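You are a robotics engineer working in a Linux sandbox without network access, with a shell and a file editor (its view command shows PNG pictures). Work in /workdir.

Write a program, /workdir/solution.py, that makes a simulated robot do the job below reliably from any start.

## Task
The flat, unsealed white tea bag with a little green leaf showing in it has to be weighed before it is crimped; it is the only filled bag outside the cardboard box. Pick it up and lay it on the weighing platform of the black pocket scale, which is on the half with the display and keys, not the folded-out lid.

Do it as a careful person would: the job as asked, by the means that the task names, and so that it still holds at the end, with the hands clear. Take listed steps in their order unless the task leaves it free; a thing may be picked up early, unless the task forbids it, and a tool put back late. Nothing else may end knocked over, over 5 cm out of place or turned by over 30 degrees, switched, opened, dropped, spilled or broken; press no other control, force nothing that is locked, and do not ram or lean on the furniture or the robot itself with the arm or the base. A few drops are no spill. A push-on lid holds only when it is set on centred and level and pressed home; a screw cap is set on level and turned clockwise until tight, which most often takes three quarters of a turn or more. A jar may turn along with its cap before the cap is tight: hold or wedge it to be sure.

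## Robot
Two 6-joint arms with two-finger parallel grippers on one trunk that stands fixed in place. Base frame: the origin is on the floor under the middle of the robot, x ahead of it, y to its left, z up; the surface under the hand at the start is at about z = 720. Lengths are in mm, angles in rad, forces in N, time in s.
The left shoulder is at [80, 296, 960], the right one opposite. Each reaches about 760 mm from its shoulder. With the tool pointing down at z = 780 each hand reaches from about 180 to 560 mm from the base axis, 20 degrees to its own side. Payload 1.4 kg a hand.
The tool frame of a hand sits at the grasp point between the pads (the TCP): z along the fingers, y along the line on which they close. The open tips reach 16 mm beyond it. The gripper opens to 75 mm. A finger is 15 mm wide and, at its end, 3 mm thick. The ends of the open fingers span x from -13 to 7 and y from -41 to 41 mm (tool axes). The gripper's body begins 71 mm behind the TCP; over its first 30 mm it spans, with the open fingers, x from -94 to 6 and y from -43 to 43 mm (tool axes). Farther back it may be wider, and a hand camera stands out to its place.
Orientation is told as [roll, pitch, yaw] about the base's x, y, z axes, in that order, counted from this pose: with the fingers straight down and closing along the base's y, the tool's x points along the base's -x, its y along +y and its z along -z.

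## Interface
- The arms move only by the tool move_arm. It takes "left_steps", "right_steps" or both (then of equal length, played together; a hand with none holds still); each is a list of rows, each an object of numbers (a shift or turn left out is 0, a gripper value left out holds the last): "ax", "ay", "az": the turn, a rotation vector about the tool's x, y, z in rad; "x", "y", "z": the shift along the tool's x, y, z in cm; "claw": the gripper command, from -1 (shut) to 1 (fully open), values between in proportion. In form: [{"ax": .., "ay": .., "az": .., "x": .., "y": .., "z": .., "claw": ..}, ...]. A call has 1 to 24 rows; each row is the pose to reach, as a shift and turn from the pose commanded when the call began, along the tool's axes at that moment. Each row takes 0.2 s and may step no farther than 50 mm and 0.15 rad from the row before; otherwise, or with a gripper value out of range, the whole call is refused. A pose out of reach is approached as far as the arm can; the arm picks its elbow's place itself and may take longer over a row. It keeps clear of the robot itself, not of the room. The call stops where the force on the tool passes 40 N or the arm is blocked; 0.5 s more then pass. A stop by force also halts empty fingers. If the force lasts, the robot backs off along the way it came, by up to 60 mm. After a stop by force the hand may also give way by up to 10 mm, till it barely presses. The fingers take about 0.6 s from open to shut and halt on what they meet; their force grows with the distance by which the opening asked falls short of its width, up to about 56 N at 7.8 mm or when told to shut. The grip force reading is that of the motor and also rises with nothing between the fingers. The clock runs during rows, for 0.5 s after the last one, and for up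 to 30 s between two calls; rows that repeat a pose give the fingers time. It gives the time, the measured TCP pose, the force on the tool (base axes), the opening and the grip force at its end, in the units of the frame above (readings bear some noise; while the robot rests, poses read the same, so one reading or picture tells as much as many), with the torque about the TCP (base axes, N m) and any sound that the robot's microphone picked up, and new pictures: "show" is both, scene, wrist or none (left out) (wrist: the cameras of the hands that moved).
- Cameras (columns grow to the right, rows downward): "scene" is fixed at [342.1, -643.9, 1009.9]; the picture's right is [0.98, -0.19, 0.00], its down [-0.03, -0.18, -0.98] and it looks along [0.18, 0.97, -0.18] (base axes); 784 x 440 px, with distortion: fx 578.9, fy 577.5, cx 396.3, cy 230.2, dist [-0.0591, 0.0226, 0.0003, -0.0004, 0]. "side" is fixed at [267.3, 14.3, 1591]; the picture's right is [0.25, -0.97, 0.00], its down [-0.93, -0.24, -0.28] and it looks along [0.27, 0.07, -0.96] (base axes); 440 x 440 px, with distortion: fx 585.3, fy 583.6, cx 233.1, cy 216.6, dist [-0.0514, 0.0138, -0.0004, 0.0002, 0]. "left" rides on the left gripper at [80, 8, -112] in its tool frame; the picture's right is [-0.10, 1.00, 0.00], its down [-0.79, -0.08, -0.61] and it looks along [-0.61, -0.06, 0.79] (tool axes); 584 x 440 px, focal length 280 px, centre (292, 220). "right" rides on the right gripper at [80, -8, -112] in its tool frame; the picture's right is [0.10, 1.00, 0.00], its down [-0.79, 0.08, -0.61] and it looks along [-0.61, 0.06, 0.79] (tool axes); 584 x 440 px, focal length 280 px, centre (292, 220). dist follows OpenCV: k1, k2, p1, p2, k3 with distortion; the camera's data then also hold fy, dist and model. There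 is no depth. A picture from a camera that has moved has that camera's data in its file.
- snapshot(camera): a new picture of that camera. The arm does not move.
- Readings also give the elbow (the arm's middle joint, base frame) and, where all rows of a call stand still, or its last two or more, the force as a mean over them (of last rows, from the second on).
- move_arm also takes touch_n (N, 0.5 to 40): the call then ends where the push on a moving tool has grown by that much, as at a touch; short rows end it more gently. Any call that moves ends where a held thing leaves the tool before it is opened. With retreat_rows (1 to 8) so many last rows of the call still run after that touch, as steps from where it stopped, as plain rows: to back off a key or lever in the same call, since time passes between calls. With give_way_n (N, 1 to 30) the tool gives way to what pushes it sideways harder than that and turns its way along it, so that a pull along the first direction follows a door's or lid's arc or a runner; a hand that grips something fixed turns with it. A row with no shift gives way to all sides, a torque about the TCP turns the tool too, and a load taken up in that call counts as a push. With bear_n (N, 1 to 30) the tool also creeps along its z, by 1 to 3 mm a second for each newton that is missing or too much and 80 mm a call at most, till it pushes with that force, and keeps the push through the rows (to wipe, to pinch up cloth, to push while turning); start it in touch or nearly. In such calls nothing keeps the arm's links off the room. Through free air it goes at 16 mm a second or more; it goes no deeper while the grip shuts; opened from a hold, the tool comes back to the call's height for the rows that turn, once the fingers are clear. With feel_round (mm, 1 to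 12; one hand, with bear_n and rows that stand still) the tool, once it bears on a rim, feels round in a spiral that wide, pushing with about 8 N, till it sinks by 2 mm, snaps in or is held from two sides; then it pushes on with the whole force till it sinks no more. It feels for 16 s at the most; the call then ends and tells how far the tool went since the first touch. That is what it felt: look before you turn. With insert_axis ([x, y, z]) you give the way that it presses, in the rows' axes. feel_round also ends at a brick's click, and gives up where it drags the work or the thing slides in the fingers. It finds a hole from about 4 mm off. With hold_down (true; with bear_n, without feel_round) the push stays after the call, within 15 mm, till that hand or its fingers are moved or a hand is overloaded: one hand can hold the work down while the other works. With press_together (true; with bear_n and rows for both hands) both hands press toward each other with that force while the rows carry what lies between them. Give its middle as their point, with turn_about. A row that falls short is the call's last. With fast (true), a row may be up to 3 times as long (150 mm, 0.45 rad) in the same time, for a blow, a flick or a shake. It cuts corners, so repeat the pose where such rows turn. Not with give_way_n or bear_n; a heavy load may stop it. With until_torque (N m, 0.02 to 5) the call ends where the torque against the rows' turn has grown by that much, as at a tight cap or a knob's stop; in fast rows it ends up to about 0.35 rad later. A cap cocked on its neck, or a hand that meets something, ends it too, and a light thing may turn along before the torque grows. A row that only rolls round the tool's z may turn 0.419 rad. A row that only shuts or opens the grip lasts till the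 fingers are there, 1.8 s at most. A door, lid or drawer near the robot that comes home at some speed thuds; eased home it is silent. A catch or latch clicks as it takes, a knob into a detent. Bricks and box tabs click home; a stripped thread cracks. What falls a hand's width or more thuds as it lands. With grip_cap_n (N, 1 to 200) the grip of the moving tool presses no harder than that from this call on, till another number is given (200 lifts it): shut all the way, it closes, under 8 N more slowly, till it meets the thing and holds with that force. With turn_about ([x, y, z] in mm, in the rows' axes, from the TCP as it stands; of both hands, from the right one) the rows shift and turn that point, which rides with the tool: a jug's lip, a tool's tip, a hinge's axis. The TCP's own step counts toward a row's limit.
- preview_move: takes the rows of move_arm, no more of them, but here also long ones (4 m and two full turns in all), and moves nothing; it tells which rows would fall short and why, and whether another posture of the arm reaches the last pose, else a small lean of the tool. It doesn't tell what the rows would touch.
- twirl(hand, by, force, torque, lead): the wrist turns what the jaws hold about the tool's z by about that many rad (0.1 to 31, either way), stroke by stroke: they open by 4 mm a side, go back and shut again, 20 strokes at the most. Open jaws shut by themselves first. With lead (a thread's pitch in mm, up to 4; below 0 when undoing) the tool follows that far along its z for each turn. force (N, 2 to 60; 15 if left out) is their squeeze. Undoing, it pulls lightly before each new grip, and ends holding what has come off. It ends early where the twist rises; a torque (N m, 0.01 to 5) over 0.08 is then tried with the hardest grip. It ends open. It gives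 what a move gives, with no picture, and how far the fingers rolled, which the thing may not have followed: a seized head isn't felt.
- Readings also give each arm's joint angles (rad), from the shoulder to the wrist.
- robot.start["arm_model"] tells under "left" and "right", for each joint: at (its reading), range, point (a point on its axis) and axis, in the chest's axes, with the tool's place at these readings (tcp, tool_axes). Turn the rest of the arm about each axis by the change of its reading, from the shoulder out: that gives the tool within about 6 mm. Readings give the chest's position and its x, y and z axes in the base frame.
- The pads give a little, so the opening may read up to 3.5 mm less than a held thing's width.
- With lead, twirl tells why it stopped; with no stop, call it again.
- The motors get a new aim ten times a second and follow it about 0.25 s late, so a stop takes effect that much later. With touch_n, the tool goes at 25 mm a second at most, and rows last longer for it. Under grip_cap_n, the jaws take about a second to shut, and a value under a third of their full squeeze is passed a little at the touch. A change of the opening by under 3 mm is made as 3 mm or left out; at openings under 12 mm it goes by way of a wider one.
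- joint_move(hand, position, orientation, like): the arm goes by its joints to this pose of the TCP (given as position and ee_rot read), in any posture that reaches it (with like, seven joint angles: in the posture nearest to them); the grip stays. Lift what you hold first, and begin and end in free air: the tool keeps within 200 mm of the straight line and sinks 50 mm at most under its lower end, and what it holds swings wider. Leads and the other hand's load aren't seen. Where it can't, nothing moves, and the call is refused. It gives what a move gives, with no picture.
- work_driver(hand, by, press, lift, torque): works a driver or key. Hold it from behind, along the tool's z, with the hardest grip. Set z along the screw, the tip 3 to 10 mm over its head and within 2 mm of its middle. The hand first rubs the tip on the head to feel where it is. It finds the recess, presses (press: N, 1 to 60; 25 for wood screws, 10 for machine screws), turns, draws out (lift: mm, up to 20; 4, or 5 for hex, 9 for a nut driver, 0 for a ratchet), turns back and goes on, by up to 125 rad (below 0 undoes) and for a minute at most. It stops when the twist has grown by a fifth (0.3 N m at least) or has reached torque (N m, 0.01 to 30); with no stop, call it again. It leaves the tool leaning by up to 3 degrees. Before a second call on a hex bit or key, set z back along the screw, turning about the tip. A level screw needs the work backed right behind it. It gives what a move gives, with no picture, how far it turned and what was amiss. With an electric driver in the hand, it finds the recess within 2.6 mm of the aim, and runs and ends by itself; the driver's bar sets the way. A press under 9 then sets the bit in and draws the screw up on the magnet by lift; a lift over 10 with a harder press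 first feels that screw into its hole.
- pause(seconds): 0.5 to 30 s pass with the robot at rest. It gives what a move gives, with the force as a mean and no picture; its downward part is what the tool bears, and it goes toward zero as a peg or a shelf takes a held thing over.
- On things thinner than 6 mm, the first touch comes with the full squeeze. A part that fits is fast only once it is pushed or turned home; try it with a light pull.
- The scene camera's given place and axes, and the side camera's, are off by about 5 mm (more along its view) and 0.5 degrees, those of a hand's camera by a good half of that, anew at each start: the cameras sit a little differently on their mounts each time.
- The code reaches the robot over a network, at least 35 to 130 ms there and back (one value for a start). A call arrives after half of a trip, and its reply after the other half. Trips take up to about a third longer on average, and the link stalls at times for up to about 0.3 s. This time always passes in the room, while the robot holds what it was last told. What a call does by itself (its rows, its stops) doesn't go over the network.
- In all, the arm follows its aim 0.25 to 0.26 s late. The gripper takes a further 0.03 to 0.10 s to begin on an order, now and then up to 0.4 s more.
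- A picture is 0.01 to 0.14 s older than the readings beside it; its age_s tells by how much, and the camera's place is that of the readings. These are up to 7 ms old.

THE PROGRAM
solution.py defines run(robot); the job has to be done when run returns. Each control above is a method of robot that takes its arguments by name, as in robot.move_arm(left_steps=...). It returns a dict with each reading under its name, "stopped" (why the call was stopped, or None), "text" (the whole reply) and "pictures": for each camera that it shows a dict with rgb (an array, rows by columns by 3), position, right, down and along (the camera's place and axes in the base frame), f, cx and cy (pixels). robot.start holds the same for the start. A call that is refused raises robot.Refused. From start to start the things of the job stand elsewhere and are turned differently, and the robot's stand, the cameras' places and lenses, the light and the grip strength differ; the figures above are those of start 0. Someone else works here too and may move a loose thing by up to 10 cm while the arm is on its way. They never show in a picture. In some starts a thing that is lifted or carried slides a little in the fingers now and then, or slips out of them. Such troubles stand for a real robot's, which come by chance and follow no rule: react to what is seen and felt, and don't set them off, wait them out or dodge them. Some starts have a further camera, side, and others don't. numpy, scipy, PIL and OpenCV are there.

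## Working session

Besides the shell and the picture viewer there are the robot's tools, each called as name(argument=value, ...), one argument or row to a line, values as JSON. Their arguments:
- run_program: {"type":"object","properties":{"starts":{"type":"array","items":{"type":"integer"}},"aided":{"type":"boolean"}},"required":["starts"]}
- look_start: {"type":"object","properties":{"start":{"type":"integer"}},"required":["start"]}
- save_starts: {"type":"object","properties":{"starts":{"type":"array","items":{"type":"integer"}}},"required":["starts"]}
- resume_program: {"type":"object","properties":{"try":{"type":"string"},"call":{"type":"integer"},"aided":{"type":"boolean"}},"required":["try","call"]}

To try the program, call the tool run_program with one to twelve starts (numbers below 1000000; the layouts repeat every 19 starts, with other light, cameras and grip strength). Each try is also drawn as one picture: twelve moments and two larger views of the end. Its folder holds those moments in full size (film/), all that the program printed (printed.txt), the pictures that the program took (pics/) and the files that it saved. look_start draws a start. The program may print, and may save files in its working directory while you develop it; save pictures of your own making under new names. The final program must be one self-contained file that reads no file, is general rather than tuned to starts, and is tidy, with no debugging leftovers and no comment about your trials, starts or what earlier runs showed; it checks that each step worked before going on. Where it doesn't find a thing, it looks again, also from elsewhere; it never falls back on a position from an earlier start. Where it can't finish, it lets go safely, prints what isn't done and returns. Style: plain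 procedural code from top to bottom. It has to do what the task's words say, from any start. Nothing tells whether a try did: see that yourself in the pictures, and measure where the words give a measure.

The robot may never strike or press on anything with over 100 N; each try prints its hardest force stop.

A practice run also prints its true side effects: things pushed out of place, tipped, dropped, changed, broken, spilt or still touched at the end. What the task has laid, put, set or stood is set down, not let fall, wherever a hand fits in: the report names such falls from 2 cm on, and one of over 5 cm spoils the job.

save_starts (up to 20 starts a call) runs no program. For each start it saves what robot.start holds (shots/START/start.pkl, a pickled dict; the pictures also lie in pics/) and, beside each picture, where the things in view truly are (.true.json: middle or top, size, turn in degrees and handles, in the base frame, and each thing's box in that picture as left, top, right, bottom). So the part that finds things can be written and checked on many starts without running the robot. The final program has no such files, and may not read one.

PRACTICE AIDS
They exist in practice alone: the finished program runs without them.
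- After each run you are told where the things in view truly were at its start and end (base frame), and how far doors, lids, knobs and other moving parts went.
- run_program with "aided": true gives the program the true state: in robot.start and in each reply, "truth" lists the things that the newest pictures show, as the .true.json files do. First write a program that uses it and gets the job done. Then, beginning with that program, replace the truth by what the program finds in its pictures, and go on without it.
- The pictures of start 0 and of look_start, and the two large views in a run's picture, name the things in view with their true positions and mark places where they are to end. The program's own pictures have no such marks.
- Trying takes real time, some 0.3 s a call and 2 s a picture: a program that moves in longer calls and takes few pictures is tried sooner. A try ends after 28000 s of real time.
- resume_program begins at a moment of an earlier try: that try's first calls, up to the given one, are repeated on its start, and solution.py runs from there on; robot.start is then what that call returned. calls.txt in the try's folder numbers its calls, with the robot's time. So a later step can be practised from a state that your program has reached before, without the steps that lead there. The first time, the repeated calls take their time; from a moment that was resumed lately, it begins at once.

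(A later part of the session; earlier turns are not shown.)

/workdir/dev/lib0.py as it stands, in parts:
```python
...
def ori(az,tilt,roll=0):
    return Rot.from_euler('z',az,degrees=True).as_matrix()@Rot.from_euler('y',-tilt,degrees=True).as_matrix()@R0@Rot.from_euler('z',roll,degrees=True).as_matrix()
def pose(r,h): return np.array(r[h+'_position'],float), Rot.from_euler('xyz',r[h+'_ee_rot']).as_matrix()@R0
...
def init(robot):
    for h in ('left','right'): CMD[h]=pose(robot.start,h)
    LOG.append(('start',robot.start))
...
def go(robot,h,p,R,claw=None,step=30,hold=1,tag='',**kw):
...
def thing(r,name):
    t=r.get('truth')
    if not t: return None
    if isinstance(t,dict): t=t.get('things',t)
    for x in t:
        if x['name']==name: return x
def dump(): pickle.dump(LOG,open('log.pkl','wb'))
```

```bash
cd /workdir; cat dev/tscale.py; cat dev/tile.py; cat dev/e4.py; python - <<'E'
import pickle,json
L=pickle.load(open('runs/005_start0/log.pkl','rb'))
for t,r in L: print(t,list(r.get('pictures',{}).keys()))
r=L[-1][1]
print(r['text'])
for x in r['truth'] if isinstance(r['truth'],list) else r['truth']['things']:
    if 'bag' in x['name'] or 'scale' in x['name']: print(json.dumps(x)[:1500])
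E
```

```text
import sys,glob,pickle,time; sys.path.insert(0,'/workdir/dev')
from vis import *
np.set_printoptions(precision=1,suppress=True,linewidth=200)
def thing(r,n): return next((t for t in r.get('truth',[]) if t['name']==n),None)
def draw(view,shape,fit,col,im):
    _,px,_=outline(view,shape,fit['place'],fit['yaw'],fit['lean'])
    for p in px: cv2.circle(im,tuple(np.int32(p*2+.5)),1,col,-1)
if __name__=='__main__':
  tiles=[];AV=[]
  for s in range(10):
    L=pickle.load(open(f'/workdir/runs/005_start{s}/log.pkl','rb')); T=thing(L[0][1],'scale platform')
    for t,r in L:
        if t not in('Rover','Sfar','Snear'): continue
        v=make_view(r,'right',np.zeros(3)); t0=time.time()
        F=find_scale(v,np.array([620,0.]),260,740.)
        F.sort(key=lambda f:-min(np.nan_to_num(f['keys']),1)-f['fit'])
        f=F[0]
        print(s,'%5s'%t,'err',f['place']-T['top'],'yaw %.1f'%((np.degrees(f['yaw'])-T['yaw']+180)%360-180),'lean',np.degrees(f['lean'][:2]),'sc %.2f'%f['score'],' | '.join('%d fit %.2f seen %.2f keys %.2f'%(g['n'],g['fit'],g['seen'],g['keys']) for g in F[:2]),'%.1fs'%(time.time()-t0))
        if f['fit']>.75 and t!='Rover':
            v2=dict(v,lean=f['lean']); AV.append([from_above(v2,v['rgb'],f['place'],f['place'][2]+dz,f['yaw'],100,.25)[:2] for dz in (0,-4)])
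        im=cv2.resize(np.uint8(255*(v['rgb']/255)**.7),None,fx=2,fy=2); draw(v,SCALE_SHAPE,f,(255,0,0),im)
        for k in SCALE_KEYS+[SCALE_DISPLAY,(0,0,0)]: cv2.circle(im,tuple(np.int32(2*project(v,placed(k,f['place'],f['yaw']),f['lean']))),2,(0,255,0),-1)
        c=np.int32(2*project(v,placed(SCALE_MIDDLE,f['place'],f['yaw']),f['lean'])); h={'Rover':100,'Sfar':150,'Snear':250}[t]
        im=np.pad(im,((400,400),(400,400),(0,0)))[c[1]+400-h*2//3:c[1]+400+h*2//3,c[0]+400-h:c[0]+400+h]
        tiles.append(cv2.resize(im[::-1,::-1,::-1],(330,220),interpolation=cv2.INTER_AREA))
  cv2.imwrite('/workdir/dev/a.png',np.vstack([np.hstack(tiles[k:k+6]) for k in range(0,30,6)]))

  out=[]
  for k in (0,1):
    a=sum(x[k][0]*x[k][1][...,None] for x in AV)/np.maximum(sum(x[k][1][...,None]*1. for x in AV),1)
    a=np.uint8(255*(a/255)**.6)
    for g in range(0,801,40):
        a[g,::4]=(255,255,0) if g==400 else (255,0,0); a[::4,g]=(255,255,0) if g==400 else (255,0,0)
    out.append(a[120:600,240:])
  cv2.imwrite('/workdir/dev/b.png',cv2.resize(np.hstack(out)[:,:,::-1],None,fx=1.5,fy=1.5))
import sys,cv2,numpy as np
# usage: tile.py out ncols scale files...
out=sys.argv[1]; n=int(sys.argv[2]); sc=float(sys.argv[3]); ims=[]
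for f in sys.argv[4:]:
    im=cv2.imread(f)
    if f.endswith(('left.png','right.png')): im=im[::-1,::-1].copy()
    im=cv2.resize(im,None,fx=sc,fy=sc,interpolation=cv2.INTER_CUBIC if sc>1 else cv2.INTER_AREA)
    cv2.putText(im,'/'.join(f.split('/')[-3::2])[:-4],(5,16),0,0.5,(0,255,255),1); ims.append(im)
H=max(i.shape[0] for i in ims); W=max(i.shape[1] for i in ims)
ims=[np.pad(i,((0,H-i.shape[0]),(0,W-i.shape[1]),(0,0))) for i in ims]
while len(ims)%n: ims.append(ims[0]*0)
cv2.imwrite(out,np.vstack([np.hstack(ims[k:k+n]) for k in range(0,len(ims),n)]))
def run(robot):
    init(robot)
    T=robot.start
    b=np.array(thing(T,'unsealed tea bag')['centre']); s=np.array(thing(T,'scale platform')['top'])
    import builtins
    go(robot,'left',[330,340,920],ori(-25,5),claw=-0.85,tag='Lover',show='wrist')
    go(robot,'right',[430,-20,900],ori(20,10),claw=-0.85,tag='Rover',show='wrist')
    R=ori(20,40); f=R[:,2]*16; u=np.array([np.cos(.35),np.sin(.35),0])
    go(robot,'right',s-f-70*u+[0,0,120],R,tag='Sfar',show='wrist')
    go(robot,'right',s-f-10*u+[0,0,45],R,tag='Snear',show='wrist')
    go(robot,'right',[480,20,860],ori(25,40),tag='mid')
    R=ori(25,42); f=R[:,2]*16; u=np.array([np.cos(.43),np.sin(.43),0])
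    go(robot,'right',b-f-50*u+[0,0,110],R,claw=-0.45,tag='Bfar',show='wrist')
    go(robot,'right',b-f-15*u+[0,0,42],R,tag='Bnear',show='wrist')
    dump()
start ['scene', 'right', 'left', 'side']
Lover ['left']
Rover ['right']
Sfar ['right']
Snear ['right']
mid []
Bfar ['right']
Bnear ['right']
clock: 12.1
left_position: [330.0, 341.2, 919.1]
left_ee_rot: [-0.002, -0.078, -0.438]
left_wrist_force: [3.9, 0.0, -0.6]
left_ft_torque: [0.02, 0.03, 0.0]
left_grip_width: 5.1
left_grip_force: 0.0
left_joint angles: [-0.096, 0.112, 0.0, 1.941, 1.023, 1.529, -0.532]
left_elbow: [109.1, 305.0, 1222.0]
right_position: [474.6, 150.5, 785.1]
right_ee_rot: [-0.008, -0.728, 0.437]
right_wrist_force: [-5.0, -5.6, 2.3]
right_ft_torque: [-0.08, 0.03, -0.03]
right_grip_width: 20.8
right_grip_force: 0.1
right_joint angles: [0.883, 1.11, 0.0, 1.028, 0.328, 1.869, 0.344]
right_elbow: [223.0, -102.1, 1077.0]
right joints allow a turn about the tool's z of: [1.745, -2.443]
chest position: [-0.1, -0.1, 960.0]
chest axes: [[1.0, 0.0, 0.0], [0.0, 1.0, 0.0], [0.0, 0.0, 1.0]]
{"name": "unsealed tea bag", "centre": [499.0, 163.0, 725.0], "corners": [[531.0, 134.0, 725.0], [521.0, 203.0, 726.0], [467.0, 196.0, 726.0], [477.0, 126.0, 725.0]], "top_z": 728.0, "own_corners": [[521.0, 203.0, 726.0], [467.0, 196.0, 726.0], [477.0, 126.0, 725.0], [531.0, 134.0, 725.0]], "lies_open": 1.0}
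{"name": "scale platform", "top": [636.0, -46.0, 740.0], "size": [52.0, 58.0], "yaw": 178.0}
{"name": "scale lid", "centre": [577.0, -30.0, 739.0], "handles": [[549.0, -29.0, 739.0]], "moves": "turns", "axis": [-0.04, -1.0, 0.0], "pivot": [608.0, -32.0, 741.0], "now": 179.5, "shut_open": [0.0, 180.0]}
{"name": "scale power key", "centre": [621.0, 3.0, 737.0], "handles": [[621.0, 3.0, 738.0]], "moves": "slides", "axis": [0.0, 0.0, -1.0], "now": -0.0, "shut_open": [0.0, 2.0]}
{"name": "scale tare key", "centre": [620.0, -8.0, 737.0], "handles": [[620.0, -8.0, 738.0]], "moves": "slides", "axis": [0.0, 0.0, -1.0], "now": -0.0, "shut_open": [0.0, 2.0]}
{"name": "pocket scale", "centre": [638.0, -33.0, 732.0], "size": [60.0, 88.0, 17.0], "yaw": 178.0, "tilt": 0, "foot_top_z": [723.0, 740.0]}
```

View /workdir/start0/pics/000_side.png

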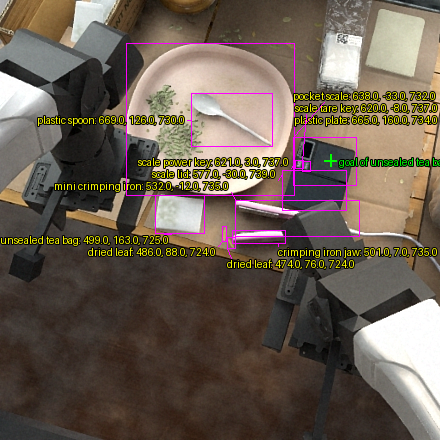

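```bash
cd /workdir; cat > dev/e5.py <<'E'
QUIET=True
def line(r,tag):
    pm,Rm=pose(r,'right'); b=thing(r,'unsealed tea bag'); LOG.append((tag,r))
    print(tag,np.round(pm,1),'w',r['right_grip_width'],r['right_grip_force'],*( [np.int32(b['centre']),b['top_z'],b['lies_open']] if b else []))
    return r
def rel(robot,r,d,step=10,claw=None,hold=0,**kw):
    _,R=pose(r,'right'); d=R.T@np.array(d,float); n=int(max(1,np.ceil(np.linalg.norm(d)/step)))
    rows=[dict(zip('xyz',map(float,d/10*min(1,(k+1)/n)))) for k in range(n+hold)]
    if claw is not None:
        for x in rows: x['claw']=claw
    return robot.move_arm(right_steps=rows,**kw)
def run(robot):
    init(robot)
    b=np.array(thing(robot.start,'unsealed tea bag')['centre'])
    s=thing(robot.start,'scale platform')
    W=[14,18,22,26][int(s['yaw'])%4]; print('W',W)
    go(robot,'left',[330,340,920],ori(-25,5),tag='obs')
    az=25; R=ori(az,41); u=np.array([np.cos(np.radians(az)),np.sin(np.radians(az)),0])
    f=R@[5,0,16]
    go(robot,'right',b-f+[0,0,100],R,claw=W/37.5-1,tag='above')
    r=line(go(robot,'right',b-f-4*u+[0,0,40],R,tag='near',show='wrist'),'near')
    zs=[]
    for k in range(14):
        z=r['right_position'][2]
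        r=rel(robot,r,[0,0,-6]); zs.append(round(z-r['right_position'][2],1))
        if k>0 and zs[-1]<2.5: break
    print(zs); line(r,'touch')
    r=line(rel(robot,r,np.array([0,0,-14])-4*u,show='wrist'),'press')
    r=line(rel(robot,r,[0,0,0],claw=-1,hold=4,show='wrist'),'shut')
    r=line(rel(robot,r,[0,0,70]+4*u,show='both'),'lift')
    h=r['right_position'][2]
    r=line(rel(robot,r,[0,0,-38],show='wrist'),'down')
    r=line(rel(robot,r,[0,0,0],claw=-0.5,hold=3,show='wrist'),'open')
    r=line(rel(robot,r,[0,0,60],show='wrist'),'lift')
    dump()
E
cat dev/lib0.py dev/e5.py > solution.py; python - <<'E'
import json,glob
for s in range(19):
    import pickle
    f=glob.glob(f'/workdir/shots/{s}/pics/*scene.true.json')[0]
    t=json.load(open(f)); t=t if isinstance(t,list) else t.get('things',t)
    p=[x for x in t if x['name']=='scale platform']
    if p: print(s,p[0]['top'],p[0]['yaw'],int(p[0]['yaw'])%4)
E
```

```text
0 [636.0, -46.0, 740.0] 178.0 2
1 [629.0, -59.0, 740.0] 84.0 0
2 [653.0, -89.0, 740.0] -100.0 0
3 [645.0, -47.0, 740.0] -102.0 2
4 [663.0, -106.0, 740.0] -151.0 1
5 [648.0, -29.0, 740.0] -20.0 0
6 [658.0, -105.0, 740.0] -154.0 2
7 [630.0, -66.0, 740.0] -107.0 1
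8 [649.0, -111.0, 740.0] -82.0 2
9 [596.0, -82.0, 740.0] 0.0 0
10 [654.0, -48.0, 740.0] -105.0 3
11 [628.0, -118.0, 740.0] -97.0 3
12 [673.0, -91.0, 740.0] -30.0 2
13 [644.0, -99.0, 740.0] -180.0 0
14 [657.0, -120.0, 740.0] -171.0 1
15 [604.0, -73.0, 740.0] -8.0 0
16 [657.0, -54.0, 740.0] -129.0 3
17 [645.0, -88.0, 740.0] -43.0 1
18 [639.0, -88.0, 740.0] -50.0 2
```

run_program(
  starts=[1,4,3,10],
  aided=true,
)

```text
start 1: the program ran to its end; ended at 24 s after 18 calls; force stops 0; side effects: none; picture: runs/006_start1/film.png
truly, at the start (base frame, mm): unsealed tea bag middle [499.0, 163.0, 725.0], its own corners [[521.0, 203.0, 726.0], [467.0, 196.0, 726.0], [477.0, 127.0, 725.0], [531.0, 134.0, 725.0]], 100% lying open; scale platform top [629.0, -59.0, 740.0], turned 84.0 degrees; dried leaf middle [486.0, 88.0, 724.0], turned 8.0 degrees; dried leaf middle [474.0, 76.0, 724.0], turned 45.0 degrees; dried leaf middle [551.0, 344.0, 724.0], turned -15.0 degrees; dried leaf middle [545.0, 398.0, 724.0], turned 15.0 degrees; crimping iron jaw middle [501.0, 7.0, 735.0], turned to 16.0 degrees (shut 16.0, open 0.0); mini crimping iron middle [532.0, -12.0, 735.0], turned 93.0 degrees; plastic plate middle [665.0, 160.0, 734.0], turned -90.0 degrees; dried leaf middle [621.0, 405.0, 724.0], turned -28.0 degrees; plastic spoon middle [669.0, 126.0, 730.0], turned 71.0 degrees; dried leaf middle [601.0, 478.0, 724.0], turned -55.0 degrees; leaf sack middle [627.0, -307.0, 908.0], turned -90.0 degrees; scale lid middle [648.0, -1.0, 739.0], turned to 180.0 degrees (shut 0.0, open 180.0); pocket scale middle [642.0, -62.0, 732.0], turned 84.0 degrees; scale tare key middle [668.0, -46.0, 737.0], slid to -0.0 (shut 0.0, open 2.0)
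truly, at the end (base frame, mm): unsealed tea bag middle [496.0, 166.0, 726.0], its own corners [[518.0, 205.0, 726.0], [464.0, 197.0, 725.0], [476.0, 129.0, 725.0], [526.0, 136.0, 726.0]], 100% lying open; scale platform top [629.0, -59.0, 740.0], turned 84.0 degrees; dried leaf middle [486.0, 88.0, 724.0], turned 8.0 degrees; dried leaf middle [474.0, 76.0, 724.0], turned 45.0 degrees; crimping iron jaw middle [501.0, 7.0, 735.0], turned to 16.0 degrees (shut 16.0, open 0.0); mini crimping iron middle [532.0, -12.0, 735.0], turned 93.0 degrees; plastic plate middle [665.0, 160.0, 734.0], turned -90.0 degrees; plastic spoon middle [669.0, 126.0, 730.0], turned 71.0 degrees; dried leaf middle [551.0, 344.0, 724.0], turned -15.0 degrees; scale lid middle [648.0, -1.0, 739.0], turned to 180.0 degrees (shut 0.0, open 180.0); dried leaf middle [545.0, 398.0, 724.0], turned 15.0 degrees; pocket scale middle [642.0, -62.0, 732.0], turned 84.0 degrees; scale tare key middle [668.0, -46.0, 737.0], slid to -0.0 (shut 0.0, open 2.0); scale power key middle [679.0, -47.0, 737.0], slid to -0.0 (shut 0.0, open 2.0); dried leaf middle [827.0, 89.0, 724.0], turned -82.0 degrees; dried leaf middle [601.0, 478.0, 724.0], turned -55.0 degrees
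truly, parts that move: crimping iron jaw turns from 16 (shut) to 0 (open) degrees: 16 at the start, 16 to 16 on the way, 16 at the end; scale lid turns from 0 (shut) to 180 (open) degrees: 180 at the start, 180 to 180 on the way, 180 at the end; scale tare key slides from 0 (shut) to 2 (open) mm: -0 at the start, -0 to -0 on the way, -0 at the end; scale power key slides from 0 (shut) to 2 (open) mm: -0 at the start, -0 to -0 on the way, -0 at the end
W 14
near [491.5 159.9 791.4] w 14.1 0.1 [499 163 725] 728.0 1.0
[6.2, 7.1, 5.9, 5.5, 6.5, 7.2, 4.2, 4.1, 0.3]
touch [493.2 163.2 744.4] w 14.1 0.1 [502 166 725] 727.0 1.0
press [498.6 168.3 744.3] w 14.1 0.0 [508 172 725] 728.0 1.0
shut [501.3 168.8 743.8] w 0.0 41.2 [508 178 725] 732.0 1.0
lift [491.2 157.1 768.3] w 0.0 41.4 [496 166 726] 733.0 1.0
down [494.7 161.1 750.1] w 0.0 41.8 [496 166 726] 733.0 1.0
open [494.8 160.9 750.5] w 19.0 0.0 [496 166 726] 733.0 1.0
lift [493.2 157.7 790.9] w 19.0 0.1 [496 166 726] 733.0 1.0

start 4: the program ran to its end; ended at 27 s after 15 calls; force stops 0; side effects: none; picture: runs/006_start4/film.png
truly, at the start (base frame, mm): unsealed tea bag middle [499.0, 113.0, 725.0], its own corners [[521.0, 153.0, 726.0], [467.0, 146.0, 726.0], [477.0, 76.0, 725.0], [531.0, 84.0, 725.0]], 100% lying open; scale platform top [663.0, -106.0, 740.0], turned -151.0 degrees; crimping iron jaw middle [501.0, -43.0, 735.0], turned to 16.0 degrees (shut 16.0, open 0.0); dried leaf middle [474.0, 26.0, 724.0], turned 45.0 degrees; dried leaf middle [486.0, 38.0, 724.0], turned 8.0 degrees; mini crimping iron middle [532.0, -62.0, 735.0], turned 93.0 degrees; scale lid middle [605.0, -123.0, 739.0], turned to 180.0 degrees (shut 0.0, open 180.0); scale power key middle [624.0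, -72.0, 737.0], slid to -0.0 (shut 0.0, open 2.0); scale tare key middle [629.0, -81.0, 737.0], slid to -0.0 (shut 0.0, open 2.0); leaf sack middle [627.0, -357.0, 908.0], turned -90.0 degrees; pocket scale middle [658.0, -94.0, 732.0], turned -151.0 degrees; plastic plate middle [665.0, 110.0, 734.0], turned -90.0 degrees; plastic spoon middle [669.0, 76.0, 730.0], turned 71.0 degrees
truly, at the end (base frame, mm): unsealed tea bag middle [510.0, 110.0, 726.0], its own corners [[540.0, 143.0, 725.0], [485.0, 146.0, 726.0], [486.0, 77.0, 727.0], [528.0, 75.0, 725.0]], 96% lying open; scale platform top [663.0, -106.0, 740.0], turned -151.0 degrees; dried leaf middle [486.0, 38.0, 724.0], turned 8.0 degrees; dried leaf middle [474.0, 26.0, 724.0], turned 45.0 degrees; crimping iron jaw middle [501.0, -43.0, 735.0], turned to 16.0 degrees (shut 16.0, open 0.0); mini crimping iron middle [532.0, -62.0, 735.0], turned 93.0 degrees; plastic plate middle [665.0, 110.0, 734.0], turned -90.0 degrees; plastic spoon middle [669.0, 76.0, 730.0], turned 71.0 degrees; scale power key middle [624.0, -72.0, 737.0], slid to -0.0 (shut 0.0, open 2.0); scale tare key middle [629.0, -81.0, 737.0], slid to -0.0 (shut 0.0, open 2.0); scale lid middle [605.0, -123.0, 739.0], turned to 180.0 degrees (shut 0.0, open 180.0); pocket scale middle [658.0, -94.0, 732.0], turned -151.0 degrees; dried leaf middle [621.0, 354.0, 724.0], turned -28.0 degrees; dried leaf middle [827.0, 39.0, 724.0], turned -82.0 degrees; dried leaf middle [818.0, -22.0, 724.0], turned -125.0 degrees; dried leaf middle [833.0, 15.0, 724.0], turned -115.0 degrees
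truly, parts that move: crimping iron jaw turns from 16 (shut) to 0 (open) degrees: 16 at the start, 16 to 16 on the way, 16 at the end; scale lid turns from 0 (shut) to 180 (open) degrees: 180 at the start, 180 to 180 on the way, 180 at the end; scale power key slides from 0 (shut) to 2 (open) mm: -0 at the start, -0 to -0 on the way, -0 at the end; scale tare key slides from 0 (shut) to 2 (open) mm: -0 at the start, -0 to -0 on the way, -0 at the end
W 18
near [491.8 110.2 788.1] w 18.1 0.1 [499 113 725] 728.0 1.0
[6.6, 5.4, 5.9, 8.0, 2.7, 0.5]
touch [492.6 111.  759. ] w 18.1 0.0 [503 116 725] 728.0 1.0
press [497.6 117.5 758.6] w 18.0 0.2 [509 123 725] 728.0 1.0
shut [497.7 117.5 758.6] w 1.4 24.7 [514 116 725] 731.0 0.99
lift [490.5 107.9 787.3] w 1.4 25.5 [503 103 741] 760.0 0.87
down [495.8 112.2 770.7] w 1.4 25.2 [510 110 731] 744.0 0.92
open [494.9 113.1 771. ] w 18.5 0.1 [510 110 726] 732.0 0.96
lift [490.7 107.3 807.6] w 18.5 0.1 [510 110 726] 732.0 0.96

start 3: the program ran to its end; ended at 26 s after 19 calls; force stops 0; side effects: none; picture: runs/006_start3/film.png
truly, at the start (base frame, mm): unsealed tea bag middle [499.0, 163.0, 725.0], its own corners [[521.0, 203.0, 726.0], [467.0, 196.0, 726.0], [477.0, 127.0, 725.0], [531.0, 134.0, 725.0]], 100% lying open; scale platform top [645.0, -47.0, 740.0], turned -102.0 degrees; crimping iron jaw middle [501.0, 7.0, 735.0], turned to 16.0 degrees (shut 16.0, open 0.0); dried leaf middle [474.0, 76.0, 724.0], turned 45.0 degrees; dried leaf middle [486.0, 88.0, 724.0], turned 8.0 degrees; mini crimping iron middle [532.0, -12.0, 735.0], turned 93.0 degrees; scale power key middle [594.0, -53.0, 737.0], slid to -0.0 (shut 0.0, open 2.0); scale tare key middle [604.0, -56.0, 737.0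], slid to -0.0 (shut 0.0, open 2.0); scale lid middle [620.0, -102.0, 739.0], turned to 180.0 degrees (shut 0.0, open 180.0); leaf sack middle [627.0, -307.0, 908.0], turned -90.0 degrees; pocket scale middle [632.0, -42.0, 732.0], turned -102.0 degrees; dried leaf middle [551.0, 344.0, 724.0], turned -15.0 degrees; dried leaf middle [545.0, 398.0, 724.0], turned 15.0 degrees; plastic plate middle [665.0, 160.0, 734.0], turned -90.0 degrees
truly, at the end (base frame, mm): unsealed tea bag middle [494.0, 168.0, 725.0], its own corners [[520.0, 206.0, 726.0], [465.0, 203.0, 726.0], [468.0, 134.0, 725.0], [523.0, 136.0, 725.0]], 100% lying open; scale platform top [645.0, -47.0, 740.0], turned -102.0 degrees; dried leaf middle [486.0, 88.0, 724.0], turned 8.0 degrees; dried leaf middle [474.0, 76.0, 724.0], turned 45.0 degrees; crimping iron jaw middle [501.0, 7.0, 735.0], turned to 16.0 degrees (shut 16.0, open 0.0); mini crimping iron middle [532.0, -12.0, 735.0], turned 93.0 degrees; plastic plate middle [665.0, 160.0, 734.0], turned -90.0 degrees; plastic spoon middle [669.0, 126.0, 730.0], turned 71.0 degrees; dried leaf middle [551.0, 344.0, 724.0], turned -15.0 degrees; scale power key middle [594.0, -53.0, 737.0], slid to -0.0 (shut 0.0, open 2.0); dried leaf middle [545.0, 398.0, 724.0], turned 15.0 degrees; scale tare key middle [604.0, -56.0, 737.0], slid to -0.0 (shut 0.0, open 2.0); pocket scale middle [632.0, -42.0, 732.0], turned -102.0 degrees; dried leaf middle [621.0, 405.0, 724.0], turned -28.0 degrees; scale lid middle [620.0, -102.0, 739.0], turned to 180.0 degrees (shut 0.0, open 180.0); dried leaf middle [601.0, 478.0, 724.0], turned -55.0 degrees
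truly, parts that move: crimping iron jaw turns from 16 (shut) to 0 (open) degrees: 16 at the start, 16 to 16 on the way, 16 at the end; scale power key slides from 0 (shut) to 2 (open) mm: -0 at the start, -0 to -0 on the way, -0 at the end; scale tare key slides from 0 (shut) to 2 (open) mm: -0 at the start, -0 to -0 on the way, -0 at the end; scale lid turns from 0 (shut) to 180 (open) degrees: 180 at the start, 180 to 180 on the way, 180 at the end
W 22
near [491.8 159.9 790.1] w 22.1 0.0 [499 163 725] 728.0 1.0
[5.9, 5.7, 6.3, 6.5, 5.4, 6.5, 6.1, 6.0, 4.5, 0.1]
touch [493.6 162.6 737.1] w 22.1 0.0 [502 166 725] 727.0 1.0
press [498.1 167.2 736.4] w 22.1 0.1 [507 171 725] 727.0 1.0
shut [499.7 167.1 735.3] w 0.0 40.6 [506 181 725] 729.0 1.0
lift [490.9 155.7 761.6] w 0.0 40.6 [494 168 725] 728.0 1.0
down [494.  160.2 744. ] w 0.0 40.9 [494 168 725] 728.0 1.0
open [495.1 161.9 744.5] w 19.0 0.1 [494 168 725] 728.0 1.0
lift [492.4 158.1 783.6] w 19.0 0.1 [494 168 725] 728.0 1.0

start 10: the program ran to its end; ended at 19 s after 12 calls; force stops 0; side effects: none; picture: runs/006_start10/film.png
truly, at the start (base frame, mm): unsealed tea bag middle [499.0, 163.0, 725.0], its own corners [[521.0, 203.0, 726.0], [467.0, 196.0, 726.0], [477.0, 126.0, 725.0], [531.0, 134.0, 725.0]], 100% lying open; scale platform top [654.0, -48.0, 740.0], turned -105.0 degrees; dried leaf middle [474.0, 76.0, 724.0], turned 45.0 degrees; dried leaf middle [486.0, 88.0, 724.0], turned 8.0 degrees; crimping iron jaw middle [501.0, 7.0, 735.0], turned to 16.0 degrees (shut 16.0, open 0.0); mini crimping iron middle [532.0, -12.0, 735.0], turned 93.0 degrees; dried leaf middle [545.0, 398.0, 724.0], turned 15.0 degrees; scale power key middle [602.0, -51.0, 737.0],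 slid to -0.0 (shut 0.0, open 2.0); scale tare key middle [613.0, -54.0, 737.0], slid to -0.0 (shut 0.0, open 2.0); scale lid middle [626.0, -101.0, 739.0], turned to 180.0 degrees (shut 0.0, open 180.0); leaf sack middle [627.0, -307.0, 908.0], turned -90.0 degrees; plastic plate middle [665.0, 160.0, 734.0], turned -90.0 degrees; plastic spoon middle [669.0, 126.0, 730.0], turned 71.0 degrees; pocket scale middle [641.0, -42.0, 732.0], turned -105.0 degrees; dried leaf middle [621.0, 404.0, 724.0], turned -28.0 degrees
truly, at the end (base frame, mm): unsealed tea bag middle [499.0, 163.0, 725.0], its own corners [[521.0, 203.0, 726.0], [467.0, 196.0, 726.0], [477.0, 126.0, 725.0], [531.0, 134.0, 725.0]], 100% lying open; scale platform top [654.0, -48.0, 740.0], turned -105.0 degrees; dried leaf middle [486.0, 88.0, 724.0], turned 8.0 degrees; dried leaf middle [474.0, 76.0, 724.0], turned 45.0 degrees; crimping iron jaw middle [501.0, 7.0, 735.0], turned to 16.0 degrees (shut 16.0, open 0.0); mini crimping iron middle [532.0, -12.0, 735.0], turned 93.0 degrees; plastic plate middle [665.0, 160.0, 734.0], turned -90.0 degrees; plastic spoon middle [669.0, 126.0, 730.0], turned 71.0 degrees; scale power key middle [602.0, -51.0, 737.0], slid to -0.0 (shut 0.0, open 2.0); scale tare key middle [613.0, -54.0, 737.0], slid to -0.0 (shut 0.0, open 2.0); pocket scale middle [641.0, -42.0, 732.0], turned -105.0 degrees; dried leaf middle [545.0, 398.0, 724.0], turned 15.0 degrees; scale lid middle [626.0, -101.0, 739.0], turned to 180.0 degrees (shut 0.0, open 180.0); dried leaf middle [621.0, 404.0, 724.0], turned -28.0 degrees; dried leaf middle [827.0, 89.0, 724.0], turned -82.0 degrees; dried leaf middle [818.0, 28.0, 724.0], turned -125.0 degrees
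truly, parts that move: crimping iron jaw turns from 16 (shut) to 0 (open) degrees: 16 at the start, 16 to 16 on the way, 16 at the end; scale power key slides from 0 (shut) to 2 (open) mm: -0 at the start, -0 to -0 on the way, -0 at the end; scale tare key slides from 0 (shut) to 2 (open) mm: -0 at the start, -0 to -0 on the way, -0 at the end; scale lid turns from 0 (shut) to 180 (open) degrees: 180 at the start, 180 to 180 on the way, 180 at the end
W 26
near [491.4 158.1 790.5] w 26.4 0.0 [499 163 725] 728.0 1.0
[5.4, 12.2, 0.6]
touch [491.3 158.6 772.3] w 26.4 0.0 [499 163 725] 728.0 1.0
press [489.6 157.5 759.4] w 26.4 0.0 [499 163 725] 728.0 1.0
shut [489.5 157.4 759.2] w 0.0 39.7 [499 163 725] 728.0 1.0
lift [489.7 156.4 806.4] w 0.0 39.7 [499 163 725] 728.0 1.0
down [493.5 160.7 792.9] w 0.0 39.0 [499 163 725] 728.0 1.0
open [493.4 160.3 790.3] w 18.9 0.1 [499 163 725] 728.0 1.0
lift [489.7 157.2 827.1] w 18.9 0.1 [499 163 725] 728.0 1.0
```

```bash
cd /workdir; cat dev/kin.py; python - <<'E'
import pickle,cv2,numpy as np
rows=[]
for s in (1,3,4):
    L=pickle.load(open(f'runs/006_start{s}/log.pkl','rb'))
    ims=[]
    for t,r in L:
        if t in('near','press','shut','lift') and 'right' in r.get('pictures',{}):
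            im=r['pictures']['right']['rgb'][::-1,::-1,::-1]
            ims.append(cv2.resize(im[130:290,160:400],None,fx=1.6,fy=1.6,interpolation=cv2.INTER_CUBIC))
    rows.append(np.hstack(ims[-5:]))
cv2.imwrite('dev/a.png',np.vstack(rows))
E
```

```text
import pickle,numpy as np
from scipy.spatial.transform import Rotation as Rot
from scipy.optimize import least_squares
s=pickle.load(open('/workdir/shots/0/start.pkl','rb'))
AM=s['arm_model']; CH=np.array([0,0,960.])
R0=np.diag([-1.,1,-1])
def fk(h,q,pts=False):
    m=AM[h]; R=np.eye(3); t=np.zeros(3); P=[]
    for i in range(7):
        a=np.array(m['axis'][i]); p=np.array(m['point'][i])
        P.append(R@p+t+CH)
        if not a.any(): continue
        Ri=Rot.from_rotvec(a/np.linalg.norm(a)*(q[i]-m['at'][i])).as_matrix()
        t=t+R@(p-Ri@p); R=R@Ri
    out=R@np.array(m['tcp'])+t+CH, R@np.array(m['tool_axes']).T
    return (*out,P) if pts else out
def ik(h,p,R,q0=None):
    m=AM[h]; idx=[0,1,3,4,5,6]; rg=np.array(m['range'])[idx]
    def full(x): q=np.zeros(7); q[idx]=x; return q
    def f(x):
        pp,RR=fk(h,full(x)); return np.r_[pp-p,200*Rot.from_matrix(RR@R.T).as_rotvec()]
    r=least_squares(f,np.array(m['at'] if q0 is None else q0)[idx],bounds=(rg[:,0],rg[:,1]))
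    return full(r.x),np.linalg.norm(r.fun)
def ori(az,tilt,roll=0):
    return Rot.from_euler('z',az,degrees=True).as_matrix()@Rot.from_euler('y',-tilt,degrees=True).as_matrix()@R0@Rot.from_euler('z',roll,degrees=True).as_matrix()
if __name__=='__main__':
    np.set_printoptions(precision=2,suppress=True)
    for h,p in [('right',(499,163,735)),('right',(499,113,735)),('right',(549,113,735)),('right',(673,-91,755)),('right',(657,-54,755)),('right',(596,-82,755)),('left',(499,163,735)),('left',(549,113,735)),('left',(657,-120,755)),('left',(648,-29,755))]:
        b=np.array([60,300 if h=='left' else -300]); d=np.array(p[:2])-b; az0=np.degrees(np.arctan2(d[1],d[0]))
        out=[]
        for da in (-60,-45,-30,-15,0,15,30,45,60):
            for tilt in range(0,80,2):
                q,e=ik(h,np.array(p),ori(az0+da,tilt))
                if e<0.5: break
            out.append(tilt)
        print(h,p,'az %.0f r %.0f'%(az0,np.linalg.norm(d)),out)
    for tilt in (26,30,35,40,45):
        print(tilt,ik('right',np.array((499,163,735)),ori(46,tilt)))
```

View /workdir/dev/a.png

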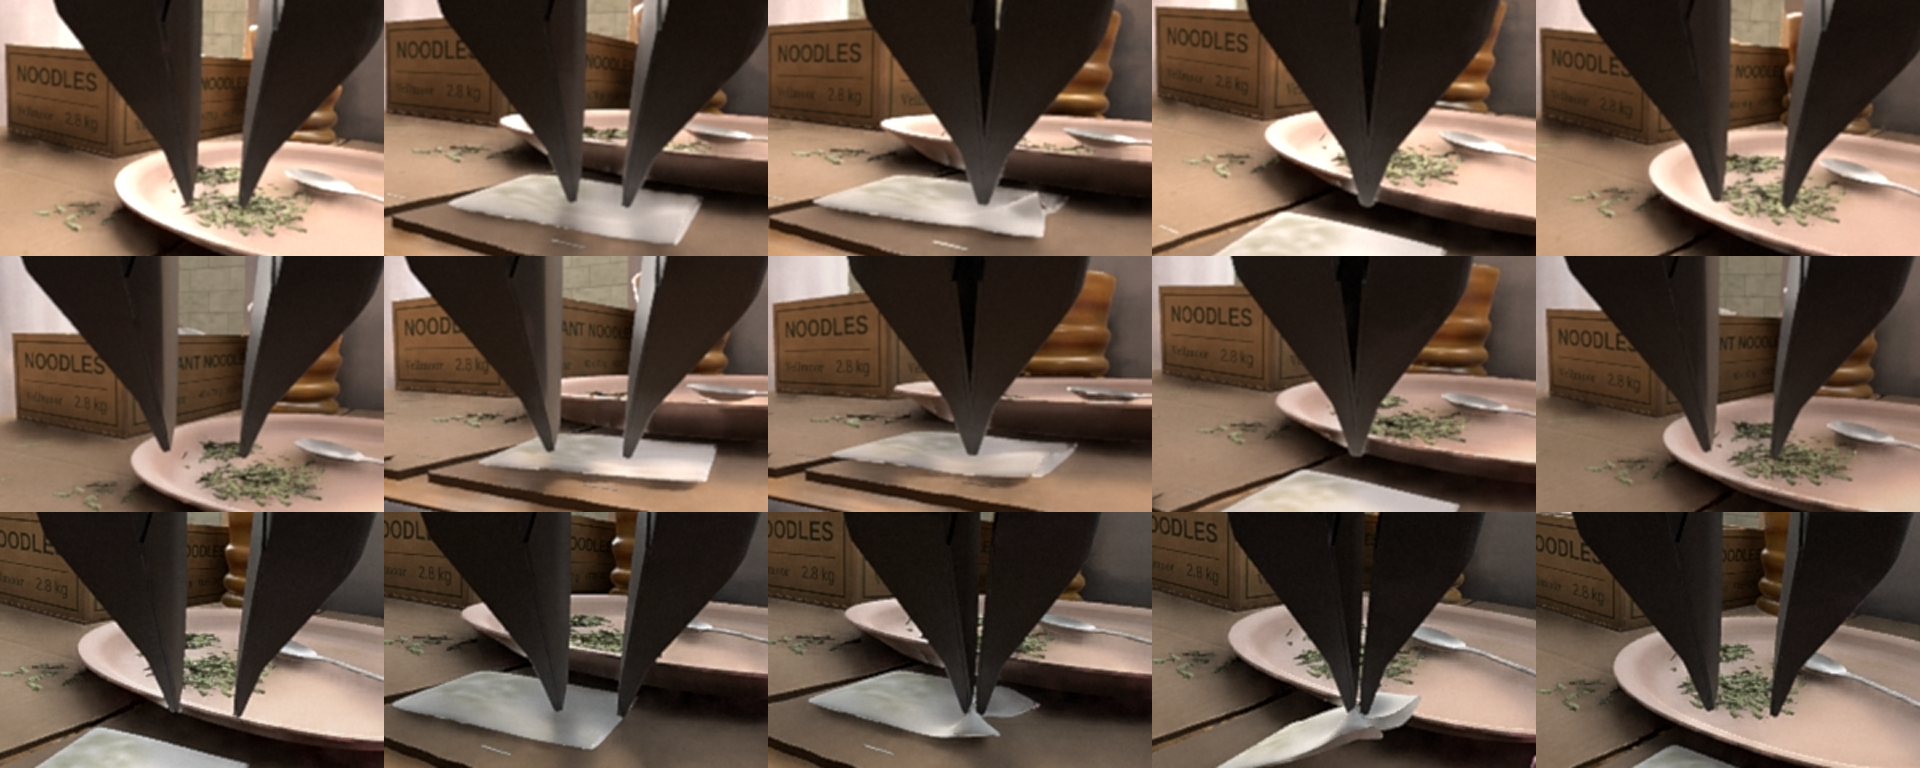

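```bash
cd /workdir; python - <<'E'
import pickle,cv2,numpy as np
rows=[]
for s in range(10):
    L=dict(pickle.load(open(f'runs/005_start{s}/log.pkl','rb')))
    im=L['Rover']['pictures']['right']['rgb'][::-1,::-1].astype(np.float32)[110:370]
    c=np.sqrt(np.maximum(im[...,2]-.5*im[...,0],0)/128)*255
    rows.append(cv2.resize(np.vstack([im[...,::-1],np.dstack([c]*3)]),None,fx=.66,fy=.66,interpolation=cv2.INTER_AREA))
cv2.imwrite('dev/a.png',np.uint8(np.clip(np.vstack([np.hstack(rows[:5]),np.hstack(rows[5:])]),0,255)))
E
```

```text
(no output)
```

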